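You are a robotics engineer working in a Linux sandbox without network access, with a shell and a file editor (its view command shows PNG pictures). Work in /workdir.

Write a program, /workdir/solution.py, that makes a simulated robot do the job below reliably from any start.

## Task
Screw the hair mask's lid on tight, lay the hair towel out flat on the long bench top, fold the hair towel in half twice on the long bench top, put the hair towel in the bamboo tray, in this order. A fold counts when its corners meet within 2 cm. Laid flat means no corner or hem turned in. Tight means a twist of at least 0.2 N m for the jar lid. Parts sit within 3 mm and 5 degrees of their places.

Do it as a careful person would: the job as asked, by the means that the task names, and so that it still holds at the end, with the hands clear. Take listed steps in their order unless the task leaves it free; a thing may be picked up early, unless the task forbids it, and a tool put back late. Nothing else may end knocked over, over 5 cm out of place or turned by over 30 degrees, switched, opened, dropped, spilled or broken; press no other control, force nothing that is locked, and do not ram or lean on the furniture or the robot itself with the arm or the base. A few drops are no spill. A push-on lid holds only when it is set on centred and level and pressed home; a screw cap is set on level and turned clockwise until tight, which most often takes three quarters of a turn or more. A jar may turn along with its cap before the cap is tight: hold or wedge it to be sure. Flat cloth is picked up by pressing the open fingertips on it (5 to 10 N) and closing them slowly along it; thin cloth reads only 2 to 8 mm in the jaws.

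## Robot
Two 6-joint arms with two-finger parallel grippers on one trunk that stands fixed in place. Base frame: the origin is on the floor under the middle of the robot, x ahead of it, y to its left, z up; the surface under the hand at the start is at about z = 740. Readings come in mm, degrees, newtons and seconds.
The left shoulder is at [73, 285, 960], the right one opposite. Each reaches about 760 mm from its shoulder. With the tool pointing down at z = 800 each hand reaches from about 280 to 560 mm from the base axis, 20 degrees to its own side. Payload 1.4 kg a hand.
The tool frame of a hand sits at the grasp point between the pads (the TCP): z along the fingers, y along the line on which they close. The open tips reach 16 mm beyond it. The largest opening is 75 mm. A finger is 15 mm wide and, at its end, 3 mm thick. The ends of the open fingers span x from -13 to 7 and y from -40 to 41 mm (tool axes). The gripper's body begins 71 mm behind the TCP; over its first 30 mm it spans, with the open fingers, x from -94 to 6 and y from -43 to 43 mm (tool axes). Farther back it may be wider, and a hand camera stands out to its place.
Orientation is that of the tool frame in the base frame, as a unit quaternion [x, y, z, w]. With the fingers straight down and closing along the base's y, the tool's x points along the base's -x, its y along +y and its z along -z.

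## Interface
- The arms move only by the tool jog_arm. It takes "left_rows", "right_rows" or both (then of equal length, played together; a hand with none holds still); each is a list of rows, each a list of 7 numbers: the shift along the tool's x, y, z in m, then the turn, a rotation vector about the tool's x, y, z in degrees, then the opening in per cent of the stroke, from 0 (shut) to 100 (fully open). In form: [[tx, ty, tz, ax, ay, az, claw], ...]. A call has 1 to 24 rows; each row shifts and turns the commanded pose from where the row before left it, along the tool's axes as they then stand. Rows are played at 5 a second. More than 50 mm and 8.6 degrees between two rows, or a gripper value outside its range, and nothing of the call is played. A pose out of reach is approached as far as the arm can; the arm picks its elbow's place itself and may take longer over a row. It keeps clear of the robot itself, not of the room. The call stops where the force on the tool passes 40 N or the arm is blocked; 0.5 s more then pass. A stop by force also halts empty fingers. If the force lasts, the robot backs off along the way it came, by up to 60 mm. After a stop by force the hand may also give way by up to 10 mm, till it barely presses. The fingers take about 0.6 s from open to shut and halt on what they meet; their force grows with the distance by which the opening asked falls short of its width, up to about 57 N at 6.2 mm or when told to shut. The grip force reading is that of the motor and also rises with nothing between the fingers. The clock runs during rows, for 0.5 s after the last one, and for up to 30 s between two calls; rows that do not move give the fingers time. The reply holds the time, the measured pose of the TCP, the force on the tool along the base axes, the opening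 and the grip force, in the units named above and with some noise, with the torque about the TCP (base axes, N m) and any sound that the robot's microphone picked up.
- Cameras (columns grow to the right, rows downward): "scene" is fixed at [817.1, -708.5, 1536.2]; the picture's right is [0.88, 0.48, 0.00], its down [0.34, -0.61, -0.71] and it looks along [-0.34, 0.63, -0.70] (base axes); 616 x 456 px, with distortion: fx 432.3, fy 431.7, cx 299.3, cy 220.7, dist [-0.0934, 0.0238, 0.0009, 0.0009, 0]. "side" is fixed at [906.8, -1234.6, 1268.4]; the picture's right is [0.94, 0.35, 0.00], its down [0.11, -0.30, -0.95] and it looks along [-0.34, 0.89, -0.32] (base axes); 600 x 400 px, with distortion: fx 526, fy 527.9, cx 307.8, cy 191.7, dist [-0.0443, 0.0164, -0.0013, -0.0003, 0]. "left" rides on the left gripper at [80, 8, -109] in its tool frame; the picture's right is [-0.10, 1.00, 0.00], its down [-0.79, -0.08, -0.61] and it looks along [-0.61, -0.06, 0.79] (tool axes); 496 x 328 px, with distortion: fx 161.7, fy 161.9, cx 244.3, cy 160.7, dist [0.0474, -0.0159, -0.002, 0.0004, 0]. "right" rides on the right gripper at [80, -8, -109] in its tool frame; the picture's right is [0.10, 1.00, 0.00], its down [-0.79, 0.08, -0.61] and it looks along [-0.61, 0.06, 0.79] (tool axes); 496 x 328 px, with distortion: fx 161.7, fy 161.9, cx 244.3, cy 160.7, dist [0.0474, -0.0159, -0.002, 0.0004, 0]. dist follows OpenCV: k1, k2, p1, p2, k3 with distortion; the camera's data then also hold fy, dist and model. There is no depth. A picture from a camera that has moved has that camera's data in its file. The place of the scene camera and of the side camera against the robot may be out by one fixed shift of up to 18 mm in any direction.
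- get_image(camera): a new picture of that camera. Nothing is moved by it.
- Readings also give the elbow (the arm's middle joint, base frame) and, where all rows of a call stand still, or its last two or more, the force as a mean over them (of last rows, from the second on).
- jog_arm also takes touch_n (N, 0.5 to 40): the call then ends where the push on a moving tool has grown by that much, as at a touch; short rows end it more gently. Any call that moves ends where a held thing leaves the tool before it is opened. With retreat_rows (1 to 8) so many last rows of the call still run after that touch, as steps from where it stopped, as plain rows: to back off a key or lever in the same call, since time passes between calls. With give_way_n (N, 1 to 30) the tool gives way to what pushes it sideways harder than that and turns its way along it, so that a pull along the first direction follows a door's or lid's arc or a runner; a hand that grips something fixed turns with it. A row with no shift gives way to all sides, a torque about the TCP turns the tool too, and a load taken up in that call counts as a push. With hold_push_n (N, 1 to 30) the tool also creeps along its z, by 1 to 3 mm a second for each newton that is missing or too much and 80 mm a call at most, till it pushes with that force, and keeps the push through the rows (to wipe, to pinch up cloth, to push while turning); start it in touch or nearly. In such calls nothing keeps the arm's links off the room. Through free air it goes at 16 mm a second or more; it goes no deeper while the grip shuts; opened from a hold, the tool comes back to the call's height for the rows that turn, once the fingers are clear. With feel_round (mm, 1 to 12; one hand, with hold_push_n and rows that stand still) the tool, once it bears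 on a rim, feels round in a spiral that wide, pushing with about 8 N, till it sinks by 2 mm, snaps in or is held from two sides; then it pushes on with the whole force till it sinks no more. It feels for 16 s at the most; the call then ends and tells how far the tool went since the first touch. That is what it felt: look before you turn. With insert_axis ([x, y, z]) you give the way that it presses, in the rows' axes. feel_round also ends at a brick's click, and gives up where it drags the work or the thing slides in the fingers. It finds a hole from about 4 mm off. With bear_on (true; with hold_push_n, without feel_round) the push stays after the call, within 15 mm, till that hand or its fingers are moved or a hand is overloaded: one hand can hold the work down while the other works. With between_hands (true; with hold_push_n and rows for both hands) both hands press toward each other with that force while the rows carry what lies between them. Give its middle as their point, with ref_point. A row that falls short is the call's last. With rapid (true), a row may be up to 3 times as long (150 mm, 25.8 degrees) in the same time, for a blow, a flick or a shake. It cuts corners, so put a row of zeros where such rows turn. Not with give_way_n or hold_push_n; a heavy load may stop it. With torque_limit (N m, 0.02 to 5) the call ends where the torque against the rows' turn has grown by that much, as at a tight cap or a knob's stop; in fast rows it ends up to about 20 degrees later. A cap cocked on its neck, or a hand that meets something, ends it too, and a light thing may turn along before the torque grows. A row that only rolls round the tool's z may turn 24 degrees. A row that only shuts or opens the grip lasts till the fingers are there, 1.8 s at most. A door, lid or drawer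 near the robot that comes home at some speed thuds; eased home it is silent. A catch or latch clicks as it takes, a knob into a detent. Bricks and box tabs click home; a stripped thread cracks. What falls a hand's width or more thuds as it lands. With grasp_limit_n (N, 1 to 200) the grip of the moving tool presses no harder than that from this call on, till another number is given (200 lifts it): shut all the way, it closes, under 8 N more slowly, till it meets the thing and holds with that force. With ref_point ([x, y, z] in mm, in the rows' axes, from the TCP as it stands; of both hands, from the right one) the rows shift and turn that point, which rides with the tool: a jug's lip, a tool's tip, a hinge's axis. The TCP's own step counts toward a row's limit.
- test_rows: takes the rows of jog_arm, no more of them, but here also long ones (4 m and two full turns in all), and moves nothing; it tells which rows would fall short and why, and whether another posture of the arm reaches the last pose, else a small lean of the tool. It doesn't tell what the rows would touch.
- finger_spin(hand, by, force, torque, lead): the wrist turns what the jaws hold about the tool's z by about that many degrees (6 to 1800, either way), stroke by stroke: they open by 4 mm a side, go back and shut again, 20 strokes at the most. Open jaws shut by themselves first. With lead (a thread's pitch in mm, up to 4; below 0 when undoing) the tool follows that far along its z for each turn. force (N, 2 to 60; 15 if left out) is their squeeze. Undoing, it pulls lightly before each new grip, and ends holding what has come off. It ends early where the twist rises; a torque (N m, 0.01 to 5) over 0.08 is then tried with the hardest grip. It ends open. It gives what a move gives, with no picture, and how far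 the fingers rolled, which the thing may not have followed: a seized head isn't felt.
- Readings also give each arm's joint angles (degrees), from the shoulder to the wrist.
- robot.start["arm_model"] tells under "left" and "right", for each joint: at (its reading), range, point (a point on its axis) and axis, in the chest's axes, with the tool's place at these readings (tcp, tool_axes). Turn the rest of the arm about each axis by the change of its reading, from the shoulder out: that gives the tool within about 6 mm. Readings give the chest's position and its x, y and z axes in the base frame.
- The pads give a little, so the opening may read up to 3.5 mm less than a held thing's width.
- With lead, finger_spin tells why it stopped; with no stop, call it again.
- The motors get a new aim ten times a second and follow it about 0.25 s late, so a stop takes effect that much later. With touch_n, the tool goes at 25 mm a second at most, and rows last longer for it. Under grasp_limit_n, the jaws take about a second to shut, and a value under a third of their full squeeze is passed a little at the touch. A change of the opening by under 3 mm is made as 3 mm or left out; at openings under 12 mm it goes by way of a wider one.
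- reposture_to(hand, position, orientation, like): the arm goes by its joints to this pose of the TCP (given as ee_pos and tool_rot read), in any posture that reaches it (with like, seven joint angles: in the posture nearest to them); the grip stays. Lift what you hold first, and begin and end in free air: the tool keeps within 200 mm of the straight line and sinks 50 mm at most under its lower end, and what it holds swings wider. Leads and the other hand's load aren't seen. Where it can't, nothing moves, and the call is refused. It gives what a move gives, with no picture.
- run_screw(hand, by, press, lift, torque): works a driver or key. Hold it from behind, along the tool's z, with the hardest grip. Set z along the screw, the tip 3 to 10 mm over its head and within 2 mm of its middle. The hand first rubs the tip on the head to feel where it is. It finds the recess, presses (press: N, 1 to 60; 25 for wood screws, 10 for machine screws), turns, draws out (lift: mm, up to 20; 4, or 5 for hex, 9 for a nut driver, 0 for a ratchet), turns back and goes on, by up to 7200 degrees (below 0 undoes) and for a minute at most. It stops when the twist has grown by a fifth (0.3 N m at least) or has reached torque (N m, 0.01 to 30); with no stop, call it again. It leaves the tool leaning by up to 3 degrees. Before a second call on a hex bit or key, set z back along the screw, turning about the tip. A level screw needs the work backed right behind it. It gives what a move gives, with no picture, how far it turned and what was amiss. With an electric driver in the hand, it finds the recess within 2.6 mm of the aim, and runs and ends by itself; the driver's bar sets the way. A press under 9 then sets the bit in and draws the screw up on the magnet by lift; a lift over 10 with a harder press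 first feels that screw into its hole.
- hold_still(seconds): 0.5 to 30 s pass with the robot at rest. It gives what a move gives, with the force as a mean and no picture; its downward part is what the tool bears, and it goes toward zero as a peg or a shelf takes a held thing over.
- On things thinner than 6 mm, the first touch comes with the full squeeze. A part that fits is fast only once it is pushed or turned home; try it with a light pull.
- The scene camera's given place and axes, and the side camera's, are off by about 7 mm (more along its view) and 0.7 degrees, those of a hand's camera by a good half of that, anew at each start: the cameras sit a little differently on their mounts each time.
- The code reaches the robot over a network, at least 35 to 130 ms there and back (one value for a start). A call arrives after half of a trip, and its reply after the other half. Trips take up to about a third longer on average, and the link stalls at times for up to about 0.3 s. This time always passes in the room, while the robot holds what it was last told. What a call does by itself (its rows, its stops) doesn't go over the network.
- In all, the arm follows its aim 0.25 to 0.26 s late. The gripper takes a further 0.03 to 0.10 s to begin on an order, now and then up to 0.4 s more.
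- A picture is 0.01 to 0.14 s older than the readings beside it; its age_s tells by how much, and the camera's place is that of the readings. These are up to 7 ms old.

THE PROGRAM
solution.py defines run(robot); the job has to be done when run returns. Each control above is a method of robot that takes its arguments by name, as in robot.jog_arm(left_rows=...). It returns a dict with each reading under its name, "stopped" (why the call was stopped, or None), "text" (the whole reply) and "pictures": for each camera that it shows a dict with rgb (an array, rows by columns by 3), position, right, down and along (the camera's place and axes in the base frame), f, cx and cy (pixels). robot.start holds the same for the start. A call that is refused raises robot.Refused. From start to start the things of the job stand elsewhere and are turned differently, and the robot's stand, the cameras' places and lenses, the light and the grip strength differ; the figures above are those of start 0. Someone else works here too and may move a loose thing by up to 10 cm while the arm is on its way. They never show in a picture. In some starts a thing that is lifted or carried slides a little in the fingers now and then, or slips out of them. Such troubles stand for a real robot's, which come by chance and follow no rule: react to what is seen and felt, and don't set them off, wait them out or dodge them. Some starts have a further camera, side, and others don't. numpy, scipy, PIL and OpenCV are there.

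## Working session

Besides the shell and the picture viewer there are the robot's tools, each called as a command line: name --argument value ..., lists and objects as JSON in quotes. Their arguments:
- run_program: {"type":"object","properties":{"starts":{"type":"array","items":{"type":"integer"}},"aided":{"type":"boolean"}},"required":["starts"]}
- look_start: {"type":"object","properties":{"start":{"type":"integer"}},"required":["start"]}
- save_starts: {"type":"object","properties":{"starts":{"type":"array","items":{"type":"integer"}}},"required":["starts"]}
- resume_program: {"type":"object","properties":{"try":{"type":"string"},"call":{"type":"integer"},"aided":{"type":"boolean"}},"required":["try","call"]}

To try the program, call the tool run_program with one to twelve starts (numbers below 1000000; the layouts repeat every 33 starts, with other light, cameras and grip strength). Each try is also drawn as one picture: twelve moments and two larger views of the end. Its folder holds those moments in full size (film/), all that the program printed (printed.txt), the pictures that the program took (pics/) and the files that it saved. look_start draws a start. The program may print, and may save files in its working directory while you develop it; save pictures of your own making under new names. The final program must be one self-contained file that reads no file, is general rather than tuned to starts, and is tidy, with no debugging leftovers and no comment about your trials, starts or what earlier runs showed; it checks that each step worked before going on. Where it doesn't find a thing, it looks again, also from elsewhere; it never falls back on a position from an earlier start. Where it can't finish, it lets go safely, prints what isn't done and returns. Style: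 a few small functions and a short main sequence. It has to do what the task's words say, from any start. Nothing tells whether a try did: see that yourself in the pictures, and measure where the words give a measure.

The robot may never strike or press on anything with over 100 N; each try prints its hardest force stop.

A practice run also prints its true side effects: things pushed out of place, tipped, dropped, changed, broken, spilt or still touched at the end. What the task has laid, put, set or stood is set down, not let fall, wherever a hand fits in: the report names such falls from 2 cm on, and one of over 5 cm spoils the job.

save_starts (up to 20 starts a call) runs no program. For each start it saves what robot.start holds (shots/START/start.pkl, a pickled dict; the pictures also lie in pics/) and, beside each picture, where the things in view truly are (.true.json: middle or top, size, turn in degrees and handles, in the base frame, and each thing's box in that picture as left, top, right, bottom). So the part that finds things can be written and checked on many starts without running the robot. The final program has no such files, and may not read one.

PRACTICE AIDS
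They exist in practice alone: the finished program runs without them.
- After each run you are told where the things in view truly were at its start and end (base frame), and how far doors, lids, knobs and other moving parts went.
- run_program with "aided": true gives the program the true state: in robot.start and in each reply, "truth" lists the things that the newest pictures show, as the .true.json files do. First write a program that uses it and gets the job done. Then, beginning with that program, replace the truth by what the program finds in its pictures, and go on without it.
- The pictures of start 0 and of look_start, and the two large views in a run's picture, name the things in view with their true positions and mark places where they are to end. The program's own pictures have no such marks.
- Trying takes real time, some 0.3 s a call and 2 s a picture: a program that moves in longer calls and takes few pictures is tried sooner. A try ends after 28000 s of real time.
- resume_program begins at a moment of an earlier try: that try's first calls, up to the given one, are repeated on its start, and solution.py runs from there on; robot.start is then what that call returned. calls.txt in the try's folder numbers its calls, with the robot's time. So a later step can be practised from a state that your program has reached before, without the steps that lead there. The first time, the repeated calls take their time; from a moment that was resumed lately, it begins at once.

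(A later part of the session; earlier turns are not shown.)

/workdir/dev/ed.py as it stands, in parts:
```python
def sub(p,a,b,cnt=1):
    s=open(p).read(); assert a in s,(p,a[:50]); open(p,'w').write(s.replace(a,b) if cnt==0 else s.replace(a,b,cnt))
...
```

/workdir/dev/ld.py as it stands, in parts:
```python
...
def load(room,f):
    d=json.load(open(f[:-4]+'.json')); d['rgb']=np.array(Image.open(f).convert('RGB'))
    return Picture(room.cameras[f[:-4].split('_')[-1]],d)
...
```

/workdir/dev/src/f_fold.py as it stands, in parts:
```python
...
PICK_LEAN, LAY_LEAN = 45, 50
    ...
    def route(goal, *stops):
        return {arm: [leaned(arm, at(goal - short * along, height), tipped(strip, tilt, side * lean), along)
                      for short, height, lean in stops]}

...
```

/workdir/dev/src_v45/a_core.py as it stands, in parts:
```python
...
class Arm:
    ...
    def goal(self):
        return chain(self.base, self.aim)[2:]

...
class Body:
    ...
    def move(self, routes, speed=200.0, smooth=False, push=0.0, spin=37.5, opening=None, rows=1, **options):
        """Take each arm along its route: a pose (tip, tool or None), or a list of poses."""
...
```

```bash
cd /workdir; cat dev/src/f_fold.py dev/src/g_main.py; cat solution.py
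```

```text
# ----------------------------------------------------------------- the folds

INSET = 13.0
FLAP = 33.0
PICK_LEAN, LAY_LEAN = 45, 50
GRIP_DEPTH = 58.0
STRIP_WIDTH = 139.0
PACKET = np.array([156.0, 244.0])


def leaned(arm, point, tool, toward, least=0):
    """The pose with the fingers swung toward this side by the least angle that the arm reaches."""
    for lean in range(least, least + 76, 2):
        swung = rotation(lean * np.cross(toward, UP)) @ tool
        if arm.reaches(point, swung):
            return point, swung
    raise Trouble('the %s hand cannot reach %s' % (arm.name, point.round()))


def towel_end(room, arm, box, side):
    """The near edge, the far edge and the hem at one end of the box, in its axes, as the hand sees them."""
    folded = box.size[0] < 0.75 * WIDTH
    patch = Patch(room, [room.look(arm.name)], box.point([0, side * box.size[1] / 2]), 220, 8 if folded else 4)
    across, along = ((patch.points - box.centre) @ box.axes * [1, side]).T
    if len(along) < 300:
        raise Trouble('the towel is not where it was laid')
    near, far = np.percentile(across[along > np.percentile(along, 99.5) - 40], [0.3, 99.7])
    lines = np.linspace(far - 50 if folded else near, far, 11)[1:-1]
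    hem = np.median([along[abs(across - line) < 3].max(initial=0) for line in lines])
    if folded:
        far = across[abs(along - hem + 15) < 10].max(initial=far - 20)
    return near, far, side * hem


def jaws_lengthwise(arm, box):
    """The tilt and the yaw for a pinch at the middle of the hand's short hem, with the jaws along that hem."""
    point = box.point([0, arm.sign * (LENGTH / 2 - INSET)])
    choices = [(least_tilt(arm, point, yaw), yaw) for yaw in (box.yaw - 90, box.yaw + 90)]
    return min(choices, key=lambda choice: choice[0] + abs(wrap(choice[1] - bearing(point - arm.base))) / 10)


def draw_nearer(room, box):
    """Pull the flat towel toward the robot, if the middles of its short hems are hard to reach."""
    body = room.body
    for way in range(0, 61, 5):
        nearer = Shape(box.point([-way, 0]), box.yaw, box.size)
        if max(jaws_lengthwise(arm, nearer)[0] for arm in body.arms) <= 25:
            break
    if not way:
        return box
    log('draw nearer',way)
    hem, shift = Shape(box.point([-WIDTH / 2, 0]), box.yaw), -(way + 12) * box.axes[:, 0]
    if take_hem(room, hem, -1):
        carry(body, {arm: [arm.shifted(share * shift + 12 * UP) for share in (0.3, 1)] for arm in body.arms}, 60)
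    release(body, {arm: -inward(arm, hem) for arm in body.arms}, JAWS)
    TW('drawn')
    return Shape(box.centre + shift, box.yaw, box.size)


def strip_place(room, box):
    """Where the towel is to lie after its first fold: near, and with room for a hand at either end."""
    things = (room.tray.outline(20)[0], 45), (room.board.outline(12)[0], 15), (room.places[JAR][None], 90)

    def cost(strip):
        total = norm(strip.centre - box.point([-55, 0])) + 2 * abs(strip.yaw - box.yaw)
        total += sum(6 * max(gap - strip.outside(points).min(), 0) for points, gap in things)
        for arm in room.body.arms:
            end = strip.point([-WIDTH / 4, arm.sign * LENGTH / 2])
            total += 4 * max(345 - end[0], 0) + 3 * max(norm(flat(end - arm.base)) - 440, 0)
        return total

    return min((Shape(box.point([x, y]), box.yaw + turned, (WIDTH / 2, LENGTH))
                for x in range(-105, 41, 10) for y in range(-60, 61, 10) for turned in range(-15, 16, 5)), key=cost)


def pinch_midline(room, box):
    """Pinch the middle of each short hem. The fingers close once the camera shows as much cloth on both sides."""
    body, ahead, still = room.body, box.axes[:, 0], np.zeros(3)
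    places = {arm: (box.point([0, arm.sign * (LENGTH / 2 - INSET)]), jaws_lengthwise(arm, box)[1], still)
              for arm in body.arms}
    for arm in body.arms:
        arm.grip = 40
    body.move({arm: over(arm, place, 40) for arm, place in places.items()})
    for arm in body.arms:
        near, far, hem = towel_end(room, arm, box, arm.sign)
        places[arm] = box.point([(near + far) / 2 + 5, hem - arm.sign * INSET]), *places[arm][1:]
    astray = list(body.arms)
    for attempt in range(4):
        touch(body, {arm: places[arm] for arm in astray}, 40)
        for arm in list(astray):
            near, far, hem = towel_end(room, arm, box, arm.sign)
            miss = (near + far) / 2 + 1.5 - (arm.tip - box.centre) @ ahead
            log('  touch',arm.name,'%.0f %.0f hem %.0f'%(near,far,hem),'miss %.1f'%miss)
            if abs(miss) < 2.5 + attempt:
                astray.remove(arm)
            else:
                places[arm] = places[arm][0] + np.clip(miss, -10, 10) * ahead, *places[arm][1:]
        if not astray:
            return gather(body, places)
        body.move({arm: arm.shifted(20 * UP) for arm in astray})
    return False


def check_strip(room, strip):
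    """Look at both ends of the strip. Returns where it lies, if it is no wider than a neat fold."""
    body, corners = room.body, []
    body.move({arm: view(arm, strip.point([0, arm.sign * (LENGTH / 2 - 30)]), 150) for arm in body.arms})
    for arm in body.arms:
        near, far, hem = towel_end(room, arm, strip, arm.sign)
        log('  strip end',arm.name,'%.0f %.0f hem %.0f width %.0f'%(near,far,hem,far-near))
        if not -12 < far - near - STRIP_WIDTH < 11 + room.slack:
            LOC(strip,'the first fold'); PAIRS(strip)
            raise Trouble('the corners do not meet after the first fold')
        corners.append(strip.point([far - WIDTH / 4, hem]))
    LOC(strip,'the first fold'); PAIRS(strip)
    return Shape(np.mean(corners, 0), bearing(corners[0] - corners[1]) - 90, strip.size)


def check_packet(room, picture, expected, when):
    """The rectangle of the towel folded twice, if its layers lie on one another."""
    box, dent = outline(room, [picture], expected)
    log('CHECK',when,box.size,'dent %.0f'%dent,'at',(box.centre-expected.centre)@expected.axes,'%.1f'%(box.yaw-expected.yaw)); LOC(expected,when); PAIRS(box)
    if dent > 35 or any(box.size > PACKET + room.slack) or any(box.size < PACKET - 40):
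        raise Trouble('the corners do not meet ' + when)
    return box


def fold_lengthwise(room, box):
    """Lift the towel by its midline and lay it down so that both halves trail. Returns the strip."""
    body, strip = room.body, strip_place(room, box)
    box = draw_nearer(room, box)
    if not pinch_midline(room, box):
        raise Trouble('the towel could not be pinched at its middle')
    LOC(box,'pinched')
    half = (body.left.tip - body.right.tip) @ box.axes[:, 1] / 2 + 3
    start = Shape((body.left.tip + body.right.tip) / 2, box.yaw)
    crease = Shape(strip.point([-WIDTH / 4, 0]), strip.yaw)
    tools = {arm: turn(2, -box.yaw) @ arm.goal()[1] for arm in body.arms}

    def routes(*stops):
        return {arm: [leaned(arm, at(line.point([x, half * arm.sign]), height), turn(2, line.yaw) @ tools[arm],
                             line.axes[:, 0], lean) for line, x, height, lean in stops] for arm in body.arms}

    carry(body, routes((start, 0, 50, 0), (start, 20, 150, 15), (crease, 210, 150, 25)))
    LOC(box,'up')
    body.move(routes((crease, 200, 132, 25), (crease, 100, 100, 40)), speed=100)
    body.move(routes((crease, 60, 70, 45), (crease, 20, 25, 45), (crease, 0, 16, 45)), speed=100)
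    body.settle(body.arms)
    LOC(box,'over')
    body.set_grip({arm: 22 for arm in body.arms}, 4)
    body.move({arm: (arm.goal()[0] - 55 * arm.goal()[1][:, 2], None) for arm in body.arms}, speed=100)
    return check_strip(room, strip)


def tipped(box, tilt, lean):
    """The tool with its jaws along the box, and its top leaning toward the box's left end."""
    return rotation(-lean * box.axes[:, 0]) @ leaning(box.yaw, tilt)


def sweep(arm, box, side, pin, least, thickness, most):
    """Poses for jaws that close with one finger on the pin, atop the layers, and the other on the bench beyond."""
    for tilt in range(least, 46):
        poses = []
        for gap, height in (arm.grip, 45), (arm.grip, 24), (arm.grip, 0), (50, 0), (32, 0), (18, 0), (thickness + 4, 0):
            tool = tipped(box, tilt, side * min(np.degrees(np.arcsin((thickness + 1.5) / gap)), most))
            poses.append((at(pin, thickness + height + 8 * np.sin(np.radians(tilt))) + side * gap / 2 * tool[:, 1], tool))
        if all(arm.reaches(*pose) for pose in poses):
            return poses, tilt
    raise Trouble('the %s hand cannot reach the towel' % arm.name)


def straddle(room, arm, box, side, least, depth, thickness, most):
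    """Grip all the layers at one end of the box: one finger pins them while the other sweeps their hems up.

    Returns the hand's tilt, which is the least one or more, and its distance from the far edge.
    """
    body, outward = room.body, side * box.axes[:, 1]
    end = box.point([box.size[0] / 2 - GRIP_DEPTH, side * box.size[1] / 2])
    arm.grip = min(depth + 18, 75)
    for _ in range(4):
        tilt = sweep(arm, box, side, end - depth * outward, least, thickness, most)[1]
        body.move({arm: arm.pose(at(end - 10 * outward - 35 * box.axes[:, 0], 75), tilt, yaw=box.yaw)})
        near, far, hem = towel_end(room, arm, box, side)
        last, end = end, box.point([far - GRIP_DEPTH, hem])
        log('  end',arm.name,'%.0f %.0f hem %.0f'%(near,far,hem))
        if norm(end - last) < 25:
            break
    poses, tilt = sweep(arm, box, side, end - depth * outward, least, thickness, most)
    body.move({arm: poses[:2]}, speed=120)
    body.settle([arm], 2.0)
    body.move({arm: poses[2]}, speed=25, push=6)
    LOC(box,'down')
    inside = far - (arm.tip - box.centre) @ box.axes[:, 0]
    for pose, opening in zip(poses[3:], (50, 32, 18, thickness + 8)):
        body.move({arm: pose}, push=6, opening=opening, rows=4)
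    body.set_grip({arm: 0}, 3, 5)
    LOC(box,'straddled')
    return tilt, inside


def fold_plan(room, strip, side):
    """The hand for the second fold, its tilt, and how far it first drags the strip to get the other end in reach."""
    def place(along, height):
        return at(strip.point([WIDTH / 4 - GRIP_DEPTH, side * along]), height)

    carrier, plans = room.nearest(room.tray.centre), []
    for arm, drag in itertools.product(room.body.arms, range(0, 161, 20)):
        stops = (-185, 5, -PICK_LEAN), (-185 - drag, 45, 0), (200 - drag, 22, LAY_LEAN)
        tilt = next((tilt for tilt in range(41) if all(
            arm.reaches(place(along, height), tipped(strip, tilt, side * lean)) for along, height, lean in stops)), np.inf)
        plans.append((tilt + least_tilt(carrier, place(190 - drag, 0), strip.yaw) + drag / 20, arm, tilt, drag))
    cost, *plan = min(plans, key=lambda plan: plan[0])
    if cost == np.inf:
        raise Trouble('no hand reaches both ends of the towel')
    return plan


def fold_across(room, strip, side):
    """Carry one end of the strip over onto the end on this side. Returns the packet.

    The hand leans outward at both ends: cloth that is bent at the fingertips would have its layers shifted.
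    """
    body, along = room.body, side * strip.axes[:, 1]
    arm, tilt, drag = fold_plan(room, strip, side)
    body.move({body.other(arm): parked(body.other(arm))})
    tilt, inside = straddle(room, arm, strip, -side, tilt, 42, 5, PICK_LEAN)
    log('  plan',arm.name,'tilt',tilt,'drag',drag,'inside %.0f'%inside)
    strip = Shape(strip.centre - drag * along, strip.yaw, strip.size)

    def route(goal, *stops):
        return {arm: [leaned(arm, at(goal - short * along, height), tipped(strip, tilt, side * lean), along)
                      for short, height, lean in stops]}

    goal = arm.goal()[0] + (2 * (LENGTH / 2 - FLAP) - drag) * along
    carry(body, route(goal, (364 - drag, 25, -35), (368, 45, -20), (320, 95, -15), (190, 150, 0), (140, 135, 10)))
    for stops in [(70, 95, 28)], [(18, 45, LAY_LEAN), (0, 22, LAY_LEAN)]:
        near, far, hem = towel_end(room, arm, strip, side)
        log('  dest %.0f %.0f hem %.0f'%(near,far,hem)); LOC(strip,'up')
        goal = strip.point([far - inside, hem - side * FLAP])
        carry(body, route(goal, *stops), 90)
    body.settle([arm])
    LOC(strip,'over'); PIC(arm)
    body.set_grip({arm: 22}, 4)
    body.move({arm: (arm.goal()[0] - 60 * arm.goal()[1][:, 2], None)}, speed=80)
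    LOC(strip,'risen')
    expected = Shape(strip.point([far - WIDTH / 4, hem - side * LENGTH / 4]), strip.yaw, (WIDTH / 2, LENGTH / 2))
    body.move({arm: view(arm, expected.centre, 200)})
    return check_packet(room, room.look(arm.name), expected, 'after the second fold')


def within_roll(arm, point, tool):
    """The tool turned about the upright, as far as is needed for the wrist's roll at this point."""
    roll = wrap(yaw_of(tool) - bearing(point - arm.base))
    return turn(2, np.clip(roll, -105, 105) - roll) @ tool


def tray_way(room, arm, tool, outward):
    """The poses that draw the hanging packet down into the tray, its open end outward, and where it then lies."""
    tray, choices = room.tray, []
    axis = bearing(tray.centre - arm.base) + wrap(tray.yaw - bearing(tray.centre - arm.base), 180)
    stops = (-124, 235), (-124, 187), (-69, 160), (1, 95), (41, 36), (56, 20), (83, 20), (83, 110)
    for turned, shift in itertools.product(range(-12, 13, 4), range(-20, 21, 10)):
        ahead = heading(axis + turned)
        held = turn(2, axis + turned - bearing(outward)) @ tool
        centre = tray.centre + shift * heading(axis)
        points = [at(centre + x * ahead, height) for x, height in stops]
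        try:
            poses = [leaned(arm, point, within_roll(arm, point, held), ahead) for point in points]
        except Trouble:
            continue
        cost = (abs(turned) + abs(shift) / 3 + max(240 - norm(flat(points[0] - arm.base)), 0)
                + norm(rotation_vector(poses[-2][1] @ held.T)) / 2)
        choices.append((cost, poses, Shape(centre, axis + turned - 90, (WIDTH / 2, LENGTH / 2))))
    if not choices:
        raise Trouble('the tray is out of reach')
    return min(choices, key=lambda choice: choice[0])[1:]


def put_in_tray(room, packet, side):
    """Lift the packet by its open end and lay it in the tray."""
    body, outward = room.body, side * packet.axes[:, 1]
    arm = room.nearest(room.tray.centre)
    body.move({body.other(arm): parked(body.other(arm)), arm: view(arm, room.tray.centre, 220)})
    room.follow_tray(room.look(arm.name))
    straddle(room, arm, packet, side, 0, 62, 10, 30)
    start, tool = arm.goal()
    carry(body, {arm: [leaned(arm, at(start - back * outward, height), tool, unit(flat(start - arm.base)))
                       for back, height in ((2, 30), (16, 120), (36, 235))]})
    LOC(packet,'up')
    carry(body, {arm: tray_way(room, arm, tool, outward)[0][0]})
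    room.follow_tray(room.look(arm.name))
    poses, place = tray_way(room, arm, tool, outward)
    LOC(place,'above')
    carry(body, {arm: poses[:-2]}, 100)
    body.settle([arm])
    LOC(place,'over')
    body.move({arm: poses[-2]}, opening=70, rows=8)
    body.move({arm: [poses[-1], view(arm, place.centre, 200)]}, speed=120)
    picture = room.look(arm.name)
    room.follow_tray(picture)
    if room.tray.outside(check_packet(room, picture, place, 'in the tray').outline(8)[0]).max() > 0:
        raise Trouble('the towel hangs over the rim of the tray')


# ------------------------------------------------------------------- the job

def withdraw(room):
    """Lower whatever the hands hold till it rests, let go and take the hands away."""
    body = room.body
    for arm in body.arms:
        arm.rest()
    holders = [arm for arm in body.arms if has_cloth(arm)]
    if holders:
        body.move({arm: arm.pose(at(arm.tip, 40), 10) for arm in holders}, speed=100)
    body.set_grip({arm: 56 for arm in body.arms}, 3)
    body.move({arm: [arm.shifted(60 * UP), parked(arm)] for arm in body.arms})


def tidy_towel(room):
    sheet = lay_flat(room, find_site(room))
    log('FLAT',G['S'].n)
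    side = np.sign((room.tray.centre - sheet.centre) @ sheet.axes[:, 1])
    strip = fold_lengthwise(room, sheet)
    log('FOLD1',G['S'].n)
    packet = fold_across(room, strip, side)
    log('FOLD2',G['S'].n)
    put_in_tray(room, packet, side)
    log('TRAY',G['S'].n)


def attempt(room, step, tries):
    """Do a step; after any trouble let go, look at the bench anew and begin it again."""
    for _ in range(tries):
        try:
            return step(room)
        except Trouble as trouble:
            log('TROUBLE',G['S'].n,trouble); TW('   ')
            last = trouble
            withdraw(room)
            room.look_round()
    raise last
import sys; sys.path.insert(0,'/workdir/dev')
from tw import *
@guard
def run(S,room,b):
    G['b']=b; room.places={JAR:np.array([250,-560,740.])}; room.slack=30; box=strip_box(S); box=Shape(box.centre,box.yaw,(131,436)); LOC(box,'start')
    box=check_strip(room,box)
    p=fold_across(room,box,1)
    put_in_tray(room,p,1)
```

```bash
cd /workdir; cat dev/dv.py dev/jp.py dev/t_reach.py dev/job_towel.py dev/job_jar.py dev/lg.sh dev/ed.py
```

```text
"""development harness: loads src pieces, logs to a file, keeps truth"""
import glob,os,sys,time,pickle
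for _f in sorted(glob.glob('/workdir/dev/src/*.py')):
    exec(compile(open(_f).read(),_f,'exec'))
np.set_printoptions(precision=1,suppress=True,linewidth=220)
def startno(): return int(os.getcwd().split('start')[-1].split('_')[0])
_log=[None]
def log(*a):
    if _log[0] is None: _log[0]=open('log.txt','a')
    print(*a,file=_log[0],flush=True)
class Spy:
    def __init__(s,robot):
        s.r=robot; s.start=robot.start; s.Refused=robot.Refused; s.truth={}; s.n=0; s.last=0; s.t=0; s.note(robot.start); s.t0=time.time()
    def note(s,r):
        if 'time_s' not in r and 'pictures' not in r: return r
        for t in r.get('truth') or []:
            s.truth[t['name']]=t
            if t['name'] in('bamboo tray','jar board'):
                was=s.__dict__.setdefault('was',{}).setdefault(t['name'],t['centre'])
                if norm(np.array(was)-t['centre'])>2.5: log('   MOVED',s.n,t['name'],np.array(t['centre'])-was); s.was[t['name']]=t['centre']
        s.t=r.get('time_s',s.t)
        if r.get('stopped'): log('   STOP',s.n,r['stopped'][:80])
        for line in (r.get('text') or '').split('\n'):
            m=re.search(r'(\w+) hand out of reach[^(]*\((.*?);',line)
            if m and (m.group(1),m.group(2)[6:])!=getattr(s,'last',0): log('   SHORT',s.n,*m.groups())
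            if m: s.last=(m.group(1),m.group(2)[6:])
        for k in r:
            if 'sound' in k or 'short' in k or 'heard' in k: log('   NOTE',s.n,k,r[k])
        return r
    def __getattr__(s,k):
        def f(**a):
            s.n+=1; return s.note(getattr(s.r,k)(**a))
        return f
    def T(s,n): return np.array(s.truth[n]['centre'])
    def C(s): return np.array(s.truth['hair towel']['own_corners'])
    def tw(s,tag=''):
        t=s.truth['hair towel']; log('%s [%d t%.0f r%.0f]'%(tag,s.n,s.t,time.time()-s.t0),'towel',' '.join('(%d,%d,%d)'%(c[0],c[1],c[2]-740) for c in t['own_corners']),t['lies_open'],'top',t['top_z']-740)
from dv import *
import dv
N={JAR:'hair mask jar',LID:'jar lid'}
G={}
def ERR(t,s): return None if s is None or s is False else (s-G['S'].T(N[t]))[:2]
def REL(tag,a,t):
    S=G['S']; T=S.truth[N[t]]; log(tag,t.name,'gap',a.gap,'obj-tip',S.T(N[t])-a.tip,'tilt',T['tilt'],'tip',a.tip-[0,0,740],'miss',a.tip-a.goal()[0])
dv.ERR=ERR; dv.REL=REL
def LJ(tag,a,more=''):
    S=G['S']; j,l=S.truth['hair mask jar'],S.truth['jar lid']
    log(tag,'[%d]'%S.n,'lid-jar',S.T('jar lid')-S.T('hair mask jar'),'tilts',l['tilt'],j['tilt'],'yaws',l['yaw'],j['yaw'],'jar-tip',(j['centre']-a.tip)[:2],'tip',a.tip-[0,0,740],'roll %.1f'%a.q[5],'Tz %.2f'%a.torque[2],'gap',a.gap,more)
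dv.LJ=LJ
def NEAR(p):
    C=G['S'].C(); i=norm((C-p)[:,:2]).argmin(); return 'corner %d off %s z %.0f'%(i,(C[i]-p)[:2],C[i,2]-740)
def TW(tag): G['S'].tw(tag)
dv.NEAR=NEAR; dv.TW=TW
dv.G=G
def LOC(box,tag):
    S=G['S']; L=np.c_[(S.C()-box.centre)@box.axes,S.C()[:,2]-740]
    log('   ',tag,'[%d]'%S.n,' '.join('(%d,%d,%d)'%tuple(c.round()) for c in L),'top',S.truth['hair towel']['top_z']-740,'tips',*[np.r_[(a.tip-box.centre)@box.axes,a.tip[2]-740,a.gap].round() for a in G['b'].arms if a.tip[2]<940 or a.grip==0])
def PAIRS(box):
    C=G['S'].C()[:,:2]; D=norm(C[:,None]-C[None]); log('    PAIRS 01 %.0f 23 %.0f | 03 %.0f 12 %.0f | all %.0f'%(D[0,1],D[2,3],D[0,3],D[1,2],D.max()),'open',G['S'].truth['hair towel']['lies_open'])
def PIC(a): G['S'].get_image(camera=a.name)
def TRAYERR(t):
    T=G['S'].truth.get('bamboo tray')
    return None if t is None or T is None else np.r_[(t.centre-T['centre'])[:2],wrap(t.yaw-T['yaw'],90)]
dv.LOC,dv.PAIRS,dv.PIC,dv.TRAYERR=LOC,PAIRS,PIC,TRAYERR
"""reach of the folds and the carry on every layout, on the kinematic stand-in with ideal sight"""
from t_site import *; from fake import Fake; import dv,pickle,traceback
for n in 'log LOC PAIRS PIC TW TRAYERR'.split(): setattr(dv,n,lambda *a:None)
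dv.G={}
sites=pickle.load(open('/workdir/dev/cache/sites.pkl','rb'))
st=pickle.load(open('/workdir/shots/13/start.pkl','rb'))
dv.towel_end=lambda room,arm,box,side:(-box.size[0]/2-2,box.size[0]/2,side*box.size[1]/2)
dv.outline=lambda room,p,e:(e,0)
dv.hem_ends=lambda room,hem,side:{a:hem.centre+hem.axes*[side,1]@[-9,191*a.sign] for a in room.body.arms}
want=list(map(int,sys.argv[2:])); dx=float(sys.argv[1])
for k,r in rooms():
    if want and k not in want: continue
    F=Fake(st); F.hold=4; r.body=b=Body(F); r.look=lambda n:None; r.follow_tray=lambda p:None; r.slack=9; r.robot=F
    c,y=sites[k]; box=Shape(c+dx*heading(y),y,(WIDTH,LENGTH)); out=[]; rec=[]
    play=b.play
    def spy(paths,**o):
        for a,p in paths.items(): rec.extend((a,q) for q,g in p)
        return play(paths,**o)
    b.play=spy
    dv.log=lambda *a: out.append('draw %d'%a[1]) if a[0]=='draw nearer' else out.append('%s t%d D%d'%(a[1][0],a[3],a[5])) if a[0].startswith('  plan') else None
    try:
        b.move({a:view(a,box.point([0,170*a.sign]),170) for a in b.arms}); rec.clear()
        s=fold_lengthwise(r,box); out.append('yaw %d'%(s.yaw-box.yaw)); out.append('strip %s tray %.0f board %.0f'%(((s.centre-box.centre)@box.axes).round(),s.outside(r.tray.outline(20)[0]).min(),s.outside(r.board.outline(20)[0]).min()))
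        p=fold_across(r,s,1); n=len(rec)
        tw=dv.tray_way
        def t2(*a):
            P,pl=tw(*a); 'turned' in out[-1] or out.append('turned %.0f shift %.0f r0 %.0f x0 %.0f lean %.0f roll %.0f'%(wrap(pl.yaw+90-r.tray.yaw,180),(pl.centre-r.tray.centre)@pl.axes[:,1],norm(flat(P[0][0]-b.left.base)),P[0][0][0],np.degrees(np.arcsin(P[-2][1][:,2]@pl.axes[:,1])),inverse(b.left.base,*P[0])[5])); return P,pl
        dv.tray_way=t2
        try: put_in_tray(r,p,1)
        finally: dv.tray_way=tw
        out.append('leeway %.1f t %.0f'%(min(a.leeway(q) for a,q in rec),F.t))
    except Trouble as e: out.append('TROUBLE %s in %s'%(e,[f.name for f in traceback.extract_tb(e.__traceback__)][1:3]))
    print(k,*out,flush=True)
import sys; sys.path.insert(0,'/workdir/dev')
from jp import *
def run(robot):
    S=Spy(robot); G['S']=S
    try:
        room=Room(S); G['b']=room.body; room.survey()
        from tw import save; save(room)
        room.places[JAR]=np.array([250,-560,740.]); room.places.pop(LID)
        log('survey',S.n,'tray err',(room.tray.centre-S.T('bamboo tray'))[:2] if 'bamboo tray' in S.truth else None)
        attempt(room,tidy_towel,2)
    except Exception:
        import traceback; log('ERROR',*[l.strip()[-90:] for l in traceback.format_exc().split('\n') if 'File' in l or ': ' in l][-4:])
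    log('END t %.0f real %.0f'%(S.t,time.time()-S.t0))
import sys; sys.path.insert(0,'/workdir/dev')
from jp import *
def job(S):
    room=Room(S); b=room.body; L,R=b.arms; room.survey()
    log('survey',S.t,R.offset,L.offset,room.places[JAR],room.places[LID])
    close_jar(room); LJ('end',R); log('time',S.t)
def run(robot):
    S=Spy(robot); G['S']=S
    try: job(S)
    except Exception as e:
        import traceback; log(traceback.format_exc())
#!/bin/bash
# lg.sh RUN [grep pattern]
for d in /workdir/runs/$(printf %03d $1)_*; do echo "== ${d##*_}"; grep -E "${2:-.}" $d/log.txt | cut -c1-${3:-200}; done
def sub(p,a,b,cnt=1):
    s=open(p).read(); assert a in s,(p,a[:50]); open(p,'w').write(s.replace(a,b) if cnt==0 else s.replace(a,b,cnt))
def between(p,a,z,b):
    s=open(p).read(); i=s.index(a); j=s.index(z,i) if z else len(s); open(p,'w').write(s[:i]+b+s[j:])
A,B,C,D,E,F,G=['/workdir/dev/src/'+n for n in('a_core.py','b_sight.py','c_room.py','d_jar.py','e_towel.py','f_fold.py','g_main.py')]
```

```bash
cd /workdir/dev; export OMP_NUM_THREADS=1 OPENBLAS_NUM_THREADS=1; python - <<'E'
from ed import *
sub(F,"    body.move({arm: (arm.goal()[0] - 60 * arm.goal()[1][:, 2], None)}, speed=80)\n    LOC(strip,'risen')","    body.move(route(goal, (-22, 41, LAY_LEAN), (-42, 62, LAY_LEAN)), speed=80)\n    LOC(strip,'risen')")
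E
(python t_reach.py 10 $(seq 0 2 32) > /tmp/r0.txt &  python t_reach.py 10 $(seq 1 2 32) > /tmp/r1.txt; wait); sort -n /tmp/r0.txt /tmp/r1.txt | cut -c1-210
```

```text
0 yaw -10 strip [-55.  -0.] tray 76 board 33 r t29 D120 turned 0 shift 0 r0 253 x0 313 lean -12 roll -80 leeway 0.8 t 122
1 yaw -10 strip [-55.  -0.] tray 72 board 22 r t28 D100 turned 0 shift 0 r0 254 x0 312 lean -12 roll -69 leeway 2.2 t 120
2 draw 30 yaw 0 strip [-65. -20.] tray 48 board 14 r t40 D100 turned 0 shift 0 r0 303 x0 363 lean -2 roll -73 leeway 1.5 t 137
3 yaw -9 strip [-45.   0.] tray 61 board 13 r t23 D0 turned 0 shift 0 r0 270 x0 305 lean -10 roll -62 leeway 2.2 t 118
4 yaw -15 strip [-35.   0.] tray 77 board 47 r t23 D0 turned 0 shift 0 r0 304 x0 341 lean -4 roll -61 leeway 1.8 t 112
5 yaw -4 strip [-55.   0.] tray 61 board 28 r t28 D120 turned 0 shift 0 r0 258 x0 317 lean -12 roll -67 leeway 1.7 t 123
6 yaw -15 strip [-35. -20.] tray 99 board 26 r t21 D40 turned 0 shift 0 r0 258 x0 313 lean -12 roll -69 leeway 2.0 t 118
7 yaw -10 strip [-35.  10.] tray 49 board 16 r t25 D20 turned 0 shift 0 r0 315 x0 368 lean -0 roll -72 leeway 2.0 t 118
8 yaw -10 strip [-45.  -0.] tray 70 board 35 r t31 D80 turned 0 shift 20 r0 244 x0 300 lean -14 roll -68 leeway 1.9 t 113
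9 yaw -5 strip [-35.   0.] tray 48 board 15 r t27 D0 turned 0 shift 0 r0 297 x0 334 lean -4 roll -61 leeway 2.6 t 118
10 yaw 5 strip [-5.  0.] tray 74 board 11 l t8 D80 TROUBLE the tray is out of reach in ['put_in_tray', 't2']
11 yaw -9 strip [-55.  -0.] tray 99 board 16 r t25 D80 turned 0 shift 0 r0 284 x0 341 lean -10 roll -98 leeway -0.1 t 124
12 yaw -4 strip [-55.   0.] tray 88 board 27 r t26 D40 turned 0 shift 0 r0 270 x0 329 lean -14 roll -99 leeway 1.8 t 121
13 yaw 0 strip [-55.   0.] tray 85 board 32 r t30 D40 turned 0 shift 0 r0 292 x0 352 lean -8 roll -98 leeway -0.8 t 122
14 yaw -4 strip [-55.   0.] tray 85 board 38 r t29 D120 turned 0 shift 0 r0 286 x0 341 lean -8 roll -93 leeway -0.6 t 124
15 yaw -5 strip [-45.   0.] tray 44 board 55 r t28 D80 turned 0 shift 0 r0 291 x0 346 lean -8 roll -56 leeway 1.8 t 120
16 yaw -10 strip [-45. -10.] tray 86 board 30 r t25 D60 turned 0 shift 0 r0 267 x0 325 lean -10 roll -69 leeway 1.5 t 121
17 yaw -10 strip [-35.   0.] tray 57 board 54 r t32 D20 turned 0 shift 20 r0 199 x0 241 lean -22 roll -68 leeway 2.1 t 113
18 yaw -10 strip [-15.  -0.] tray 48 board 45 r t26 D0 turned 0 shift 0 r0 274 x0 296 lean -10 roll -67 leeway 1.6 t 113
19 yaw -9 strip [-55.  -0.] tray 90 board 34 r t27 D80 turned 0 shift 0 r0 290 x0 349 lean -6 roll -88 leeway 1.7 t 120
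20 draw 5 yaw 0 strip [-55.  -0.] tray 80 board 31 r t26 D80 turned 0 shift 0 r0 332 x0 391 lean 2 roll -94 leeway -0.7 t 137
21 yaw -9 strip [-55.  -0.] tray 89 board 28 r t29 D100 turned 0 shift 0 r0 241 x0 295 lean -16 roll -95 leeway 1.8 t 123
22 yaw -15 strip [-35.  10.] tray 65 board 16 r t26 D0 turned 0 shift 10 r0 244 x0 274 lean -16 roll -61 leeway 2.4 t 112
23 yaw -5 strip [-45.   0.] tray 74 board 54 r t27 D120 turned 0 shift 0 r0 255 x0 314 lean -12 roll -80 leeway 2.1 t 123
24 yaw -15 strip [-55.  -0.] tray 90 board 19 r t28 D40 turned 0 shift 0 r0 284 x0 341 lean -8 roll -75 leeway 1.9 t 118
25 yaw -15 strip [-55.   0.] tray 84 board 39 r t27 D60 turned 0 shift 10 r0 236 x0 290 lean -16 roll -71 leeway 2.4 t 113
26 yaw -10 strip [-55.  -0.] tray 97 board 16 r t30 D120 turned 0 shift 0 r0 313 x0 363 lean -8 roll -106 leeway -1.0 t 123
27 yaw -10 strip [-45. -10.] tray 79 board 28 r t33 D20 turned 0 shift 10 r0 242 x0 284 lean -16 roll -65 leeway 1.9 t 112
28 yaw -5 strip [-55.  -0.] tray 73 board 32 r t32 D80 turned 0 shift 0 r0 237 x0 294 lean -18 roll -97 leeway 2.4 t 115
29 yaw -15 strip [-45.   0.] tray 57 board 23 r t31 D60 turned 0 shift 0 r0 290 x0 338 lean -8 roll -57 leeway 2.1 t 112
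30 yaw -15 strip [-35. -10.] tray 88 board 47 r t22 D0 turned 0 shift 0 r0 305 x0 348 lean -4 roll -56 leeway 1.9 t 118
31 yaw -9 strip [-55.  -0.] tray 94 board 29 r t27 D120 turned 0 shift 0 r0 294 x0 345 lean -10 roll -100 leeway 2.2 t 123
32 yaw -10 strip [-55.  -0.] tray 86 board 42 r t29 D80 turned 0 shift 0 r0 283 x0 343 lean -10 roll -94 leeway 1.8 t 120
```

```bash
cd /workdir; ls shots | tr '\n' ' '; ls shots/10 shots/10/pics; python - <<'E'
import json
d=json.load(open('/workdir/shots/10/pics/000_scene.true.json'))
for t in (d if isinstance(d,list) else d.get('things',d)): print({k:v for k,v in t.items() if k in('name','centre','yaw','size','top')})
E
cat dev/t_site.py
```

```text
0 1 10 11 12 13 14 15 16 17 18 19 2 20 21 22 23 24 25 26 27 28 29 3 30 31 32 33 34 35 36 37 38 39 4 5 6 7 8 9 shots/10:
pics
start.pkl

shots/10/pics:
000_left.json
000_left.png
000_left.true.json
000_right.json
000_right.png
000_right.true.json
000_scene.json
000_scene.png
000_scene.true.json
000_side.json
000_side.png
000_side.true.json
{'name': 'hair mask jar', 'centre': [414.0, 65.0, 776.0], 'size': [56.0, 56.0, 56.0], 'yaw': -121.0}
{'name': 'jar lid', 'centre': [377.0, -88.0, 747.0], 'size': [58.0, 58.0, 14.0], 'yaw': 45.0}
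{'name': 'hair towel', 'centre': [666.0, 90.0, 762.0]}
{'name': 'long bench top', 'top': [353.0, 474.0, 740.0], 'size': [1390.0, 800.0], 'yaw': -45.0}
{'name': 'towel basket', 'top': [97.0, 501.0, 745.0], 'size': [210.0, 320.0], 'yaw': -38.0}
{'name': 'jar board', 'centre': [431.0, -1.0, 744.0], 'size': [170.0, 80.0, 8.0], 'yaw': -47.0}
{'name': 'bamboo tray', 'centre': [97.0, 501.0, 755.0], 'size': [220.0, 330.0, 30.0], 'yaw': -38.0}
import sys; sys.path.insert(0,'/workdir/dev')
from dv import *; import json
class B:
    arms=[Arm("left"),Arm("right")]; left,right=arms
    other=staticmethod(lambda a: B.left if a is B.right else B.right)
def rooms():
  for s in range(33):
    T={}
    for k in (s,s+33):
      for f in glob.glob('/workdir/shots/%d/**/*.true.json'%k,recursive=True):
        for t in (lambda d:d if isinstance(d,list) else d['things'])(json.load(open(f))): T[t['name']]=t
    if 'bamboo tray' not in T: T['bamboo tray']=dict(centre=T['towel basket']['top'],yaw=T['towel basket']['yaw']) if 'towel basket' in T else None
    if not T['bamboo tray']: continue
    r=Room.__new__(Room); r.body=B
    r.bench=Shape(T['long bench top']['top'],T['long bench top']['yaw']+90,BENCH_SIZE)
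    r.tray=Shape(T['bamboo tray']['centre'],T['bamboo tray']['yaw']+90,TRAY_SIZE); r.board=Shape(T['jar board']['centre'],T['jar board']['yaw'],BOARD_SIZE)
    c=np.array(T['hair towel']['corners'])[:,:2]; ce,sz,yw=cv2.minAreaRect(c.astype(np.float32)); r.heap=Shape(ce,yw,sz); r.places={}
    r.places[JAR]=r.free_spot(B.arms[1],[180,-600],JAR,55)
    yield s,r
if __name__=='__main__':
  for s,r in rooms():
    S=find_site(r); hem=S.outline(11)[0]
    print(s,S.centre[:2],S.yaw,'tray %.0f board %.0f jar %.0f'%(r.tray.outside(hem).min(),r.board.outside(hem).min(),norm(hem-r.places[JAR]).min()),r.places[JAR][:2],'far',np.array([norm((S.point([116,195*a.sign])-a.base)[:2]) for a in B.arms]).round(),'near',np.array([norm((S.point([-116,195*a.sign])-a.base)[:2]) for a in B.arms]).round())
```

View /workdir/shots/10/pics/000_scene.png

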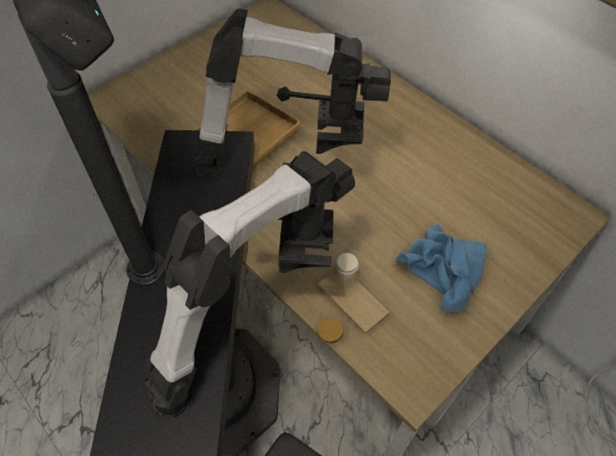

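resume_program --try "runs/039_start13" --call 114 --aided true

```text
start 13: the program ran to its end; ended at 251 s after 58 calls; force stops 0; side effects: none; picture: runs/048_start13/film.png
truly, at the start (base frame, mm): hair mask jar middle [363.0, -487.0, 768.0], turned 156.0 degrees; jar lid middle [368.0, -353.0, 753.0], turned -7.0 degrees; hair towel middle [632.0, -355.0, 760.0], its own corners [[559.0, -262.0, 743.0], [686.0, -261.0, 743.0], [757.0, -326.0, 752.0], [597.0, -461.0, 750.0]], 28% lying open; long bench top top [635.0, 135.0, 740.0], turned -90.0 degrees; towel basket top [472.0, 290.0, 745.0], turned -104.0 degrees; jar board middle [343.0, -277.0, 744.0], turned -111.0 degrees; bamboo tray middle [472.0, 290.0, 755.0], turned -104.0 degrees
truly, at the end (base frame, mm): hair mask jar middle [363.0, -487.0, 768.0], turned 156.0 degrees; jar lid middle [368.0, -354.0, 753.0], turned -7.0 degrees; hair towel middle [474.0, 307.0, 758.0], its own corners [[561.0, 209.0, 748.0], [568.0, 224.0, 754.0], [572.0, 234.0, 759.0], [556.0, 250.0, 766.0]], 28% lying open; long bench top top [635.0, 135.0, 740.0], turned -90.0 degrees; towel basket top [472.0, 290.0, 745.0], turned -104.0 degrees; bamboo tray middle [472.0, 290.0, 755.0], turned -104.0 degrees; jar board middle [343.0, -277.0, 744.0], turned -111.0 degrees
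```

```bash
cd /workdir; cat runs/048_start13/log.txt | cut -c1-200; ls runs/048_start13/pics | head -30
```

```text
    start [4] (70,219,3) (54,214,9) (65,-215,9) (59,-218,5) top 22.0 tips [  1.  -9. 123.  21.]
  strip end left -73 59 hem 214 width 132
  strip end right -64 70 hem -218 width 134
    the first fold [7] (70,219,3) (54,214,9) (65,-215,9) (59,-218,5) top 22.0 tips [  2. 178. 153.  22.] [  10. -191.  151.   21.]
    PAIRS 01 17 23 7 | 03 437 12 429 | all 437 open 0.51
  end right -63 74 hem -217
    down [13] (76,219,3) (60,215,9) (61,-214,9) (53,-218,5) top 22.0 tips [  -3. -199.    7.   60.]
    straddled [18] (77,202,3) (60,198,9) (59,-218,13) (50,-212,6) top 23.0 tips [  13. -189.    7.    4.]
  plan right tilt 30 drag 60 inside 77
  dest -61 72 hem 242
    up [20] (73,239,3) (57,235,9) (61,67,156) (47,23,121) top 164.0 tips [ 14.  58. 133.   4.]
  dest -62 71 hem 241
    up [22] (73,239,3) (57,235,9) (39,159,114) (30,110,90) top 127.0 tips [ -7. 144.  94.   4.]
    over [27] (76,240,3) (59,237,9) (38,236,30) (25,203,45) top 54.0 tips [ -6. 209.  26.   4.]
    risen [30] (76,241,3) (60,238,9) (47,240,16) (39,214,25) top 45.0 tips [ -8. 252.  63.  22.]
CHECK after the second fold [146.9 235.9] dent 14 at [0.8 4.3] 2.6
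    after the second fold [32] (70,109,3) (54,106,9) (41,107,16) (33,81,25) top 45.0 tips
    PAIRS 01 17 23 27 | 03 46 12 13 | all 46 open 0.27
tray err [-10.2   4.2  -0.1] was [-1.7 10.2  0. ]
  end left -81 60 hem 97
    down [42] (74,102,3) (58,99,9) (46,101,16) (34,75,24) top 44.0 tips [-3. 79.  5. 75.]
    straddled [47] (54,89,3) (49,75,10) (44,71,19) (31,64,38) top 49.0 tips [-4. 49.  8. 12.]
    up [48] (59,42,215) (52,33,233) (46,31,244) (34,23,263) top 265.0 tips [  0.   8. 235.  12.]
tray err [-3.1 10.7 -1.2] was [-10.2   4.2  -0.1]
    above [51] (53,-86,214) (62,-107,246) (52,-114,255) (34,-126,266) top 267.0 tips [  12. -130.  234.   11.]
    over [55] (39,103,8) (50,79,31) (42,74,40) (21,65,54) top 55.0 tips [-1. 57. 19. 11.]
tray err [-9.6  6.2  0.3] was [-3.1 10.7 -1.2]
CHECK in the tray [164. 234.] dent 26 at [-16.3   4.3] 1.7
    in the tray [58] (64,113,8) (48,116,14) (37,117,19) (26,97,26) top 47.0 tips [ -1.   2. 197.  70.]
    PAIRS 01 17 23 23 | 03 41 12 11 | all 41 open 0.28
141_right.json
141_right.png
143_scene.json
143_scene.png
144_left.json
144_left.png
145_right.json
145_right.png
147_left.json
147_left.png
148_right.json
148_right.png
151_right.json
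151_right.png
163_right.json
163_right.png
165_right.json
165_right.png
172_right.json
172_right.png
176_right.json
176_right.png
179_left.json
179_left.png
181_left.json
181_left.png
198_left.json
198_left.png
206_left.json
206_left.png
```

View /workdir/runs/048_start13/film.png

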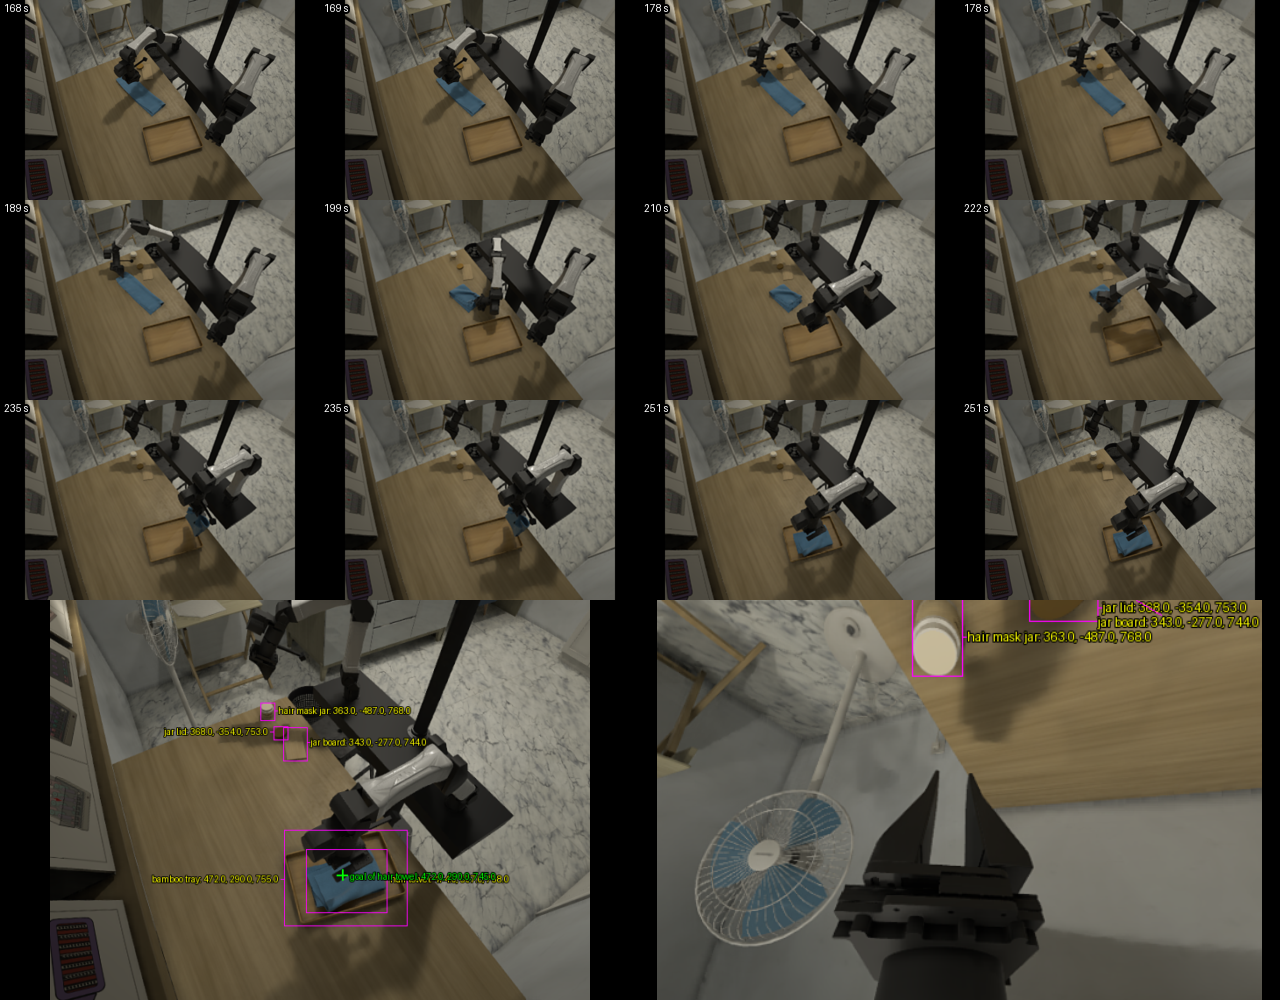

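```bash
cd /workdir/runs/048_start13; ls film; python - <<'E'
import cv2,numpy as np
ims=[cv2.imread('pics/%s_right.png'%n) for n in ('151','163','165','172','176')]+[cv2.imread('pics/206_left.png')]
ims=[cv2.resize(i[0:260,90:400],None,fx=2,fy=2,interpolation=cv2.INTER_CUBIC) for i in ims]
cv2.imwrite('/tmp/a.png',np.vstack([np.hstack(ims[:3]),np.hstack(ims[3:])]))
E
```

```text
00_168s.png
01_169s.png
02_178s.png
03_178s.png
04_189s.png
05_199s.png
06_210s.png
07_222s.png
08_235s.png
09_235s.png
10_251s.png
11_251s.png
```

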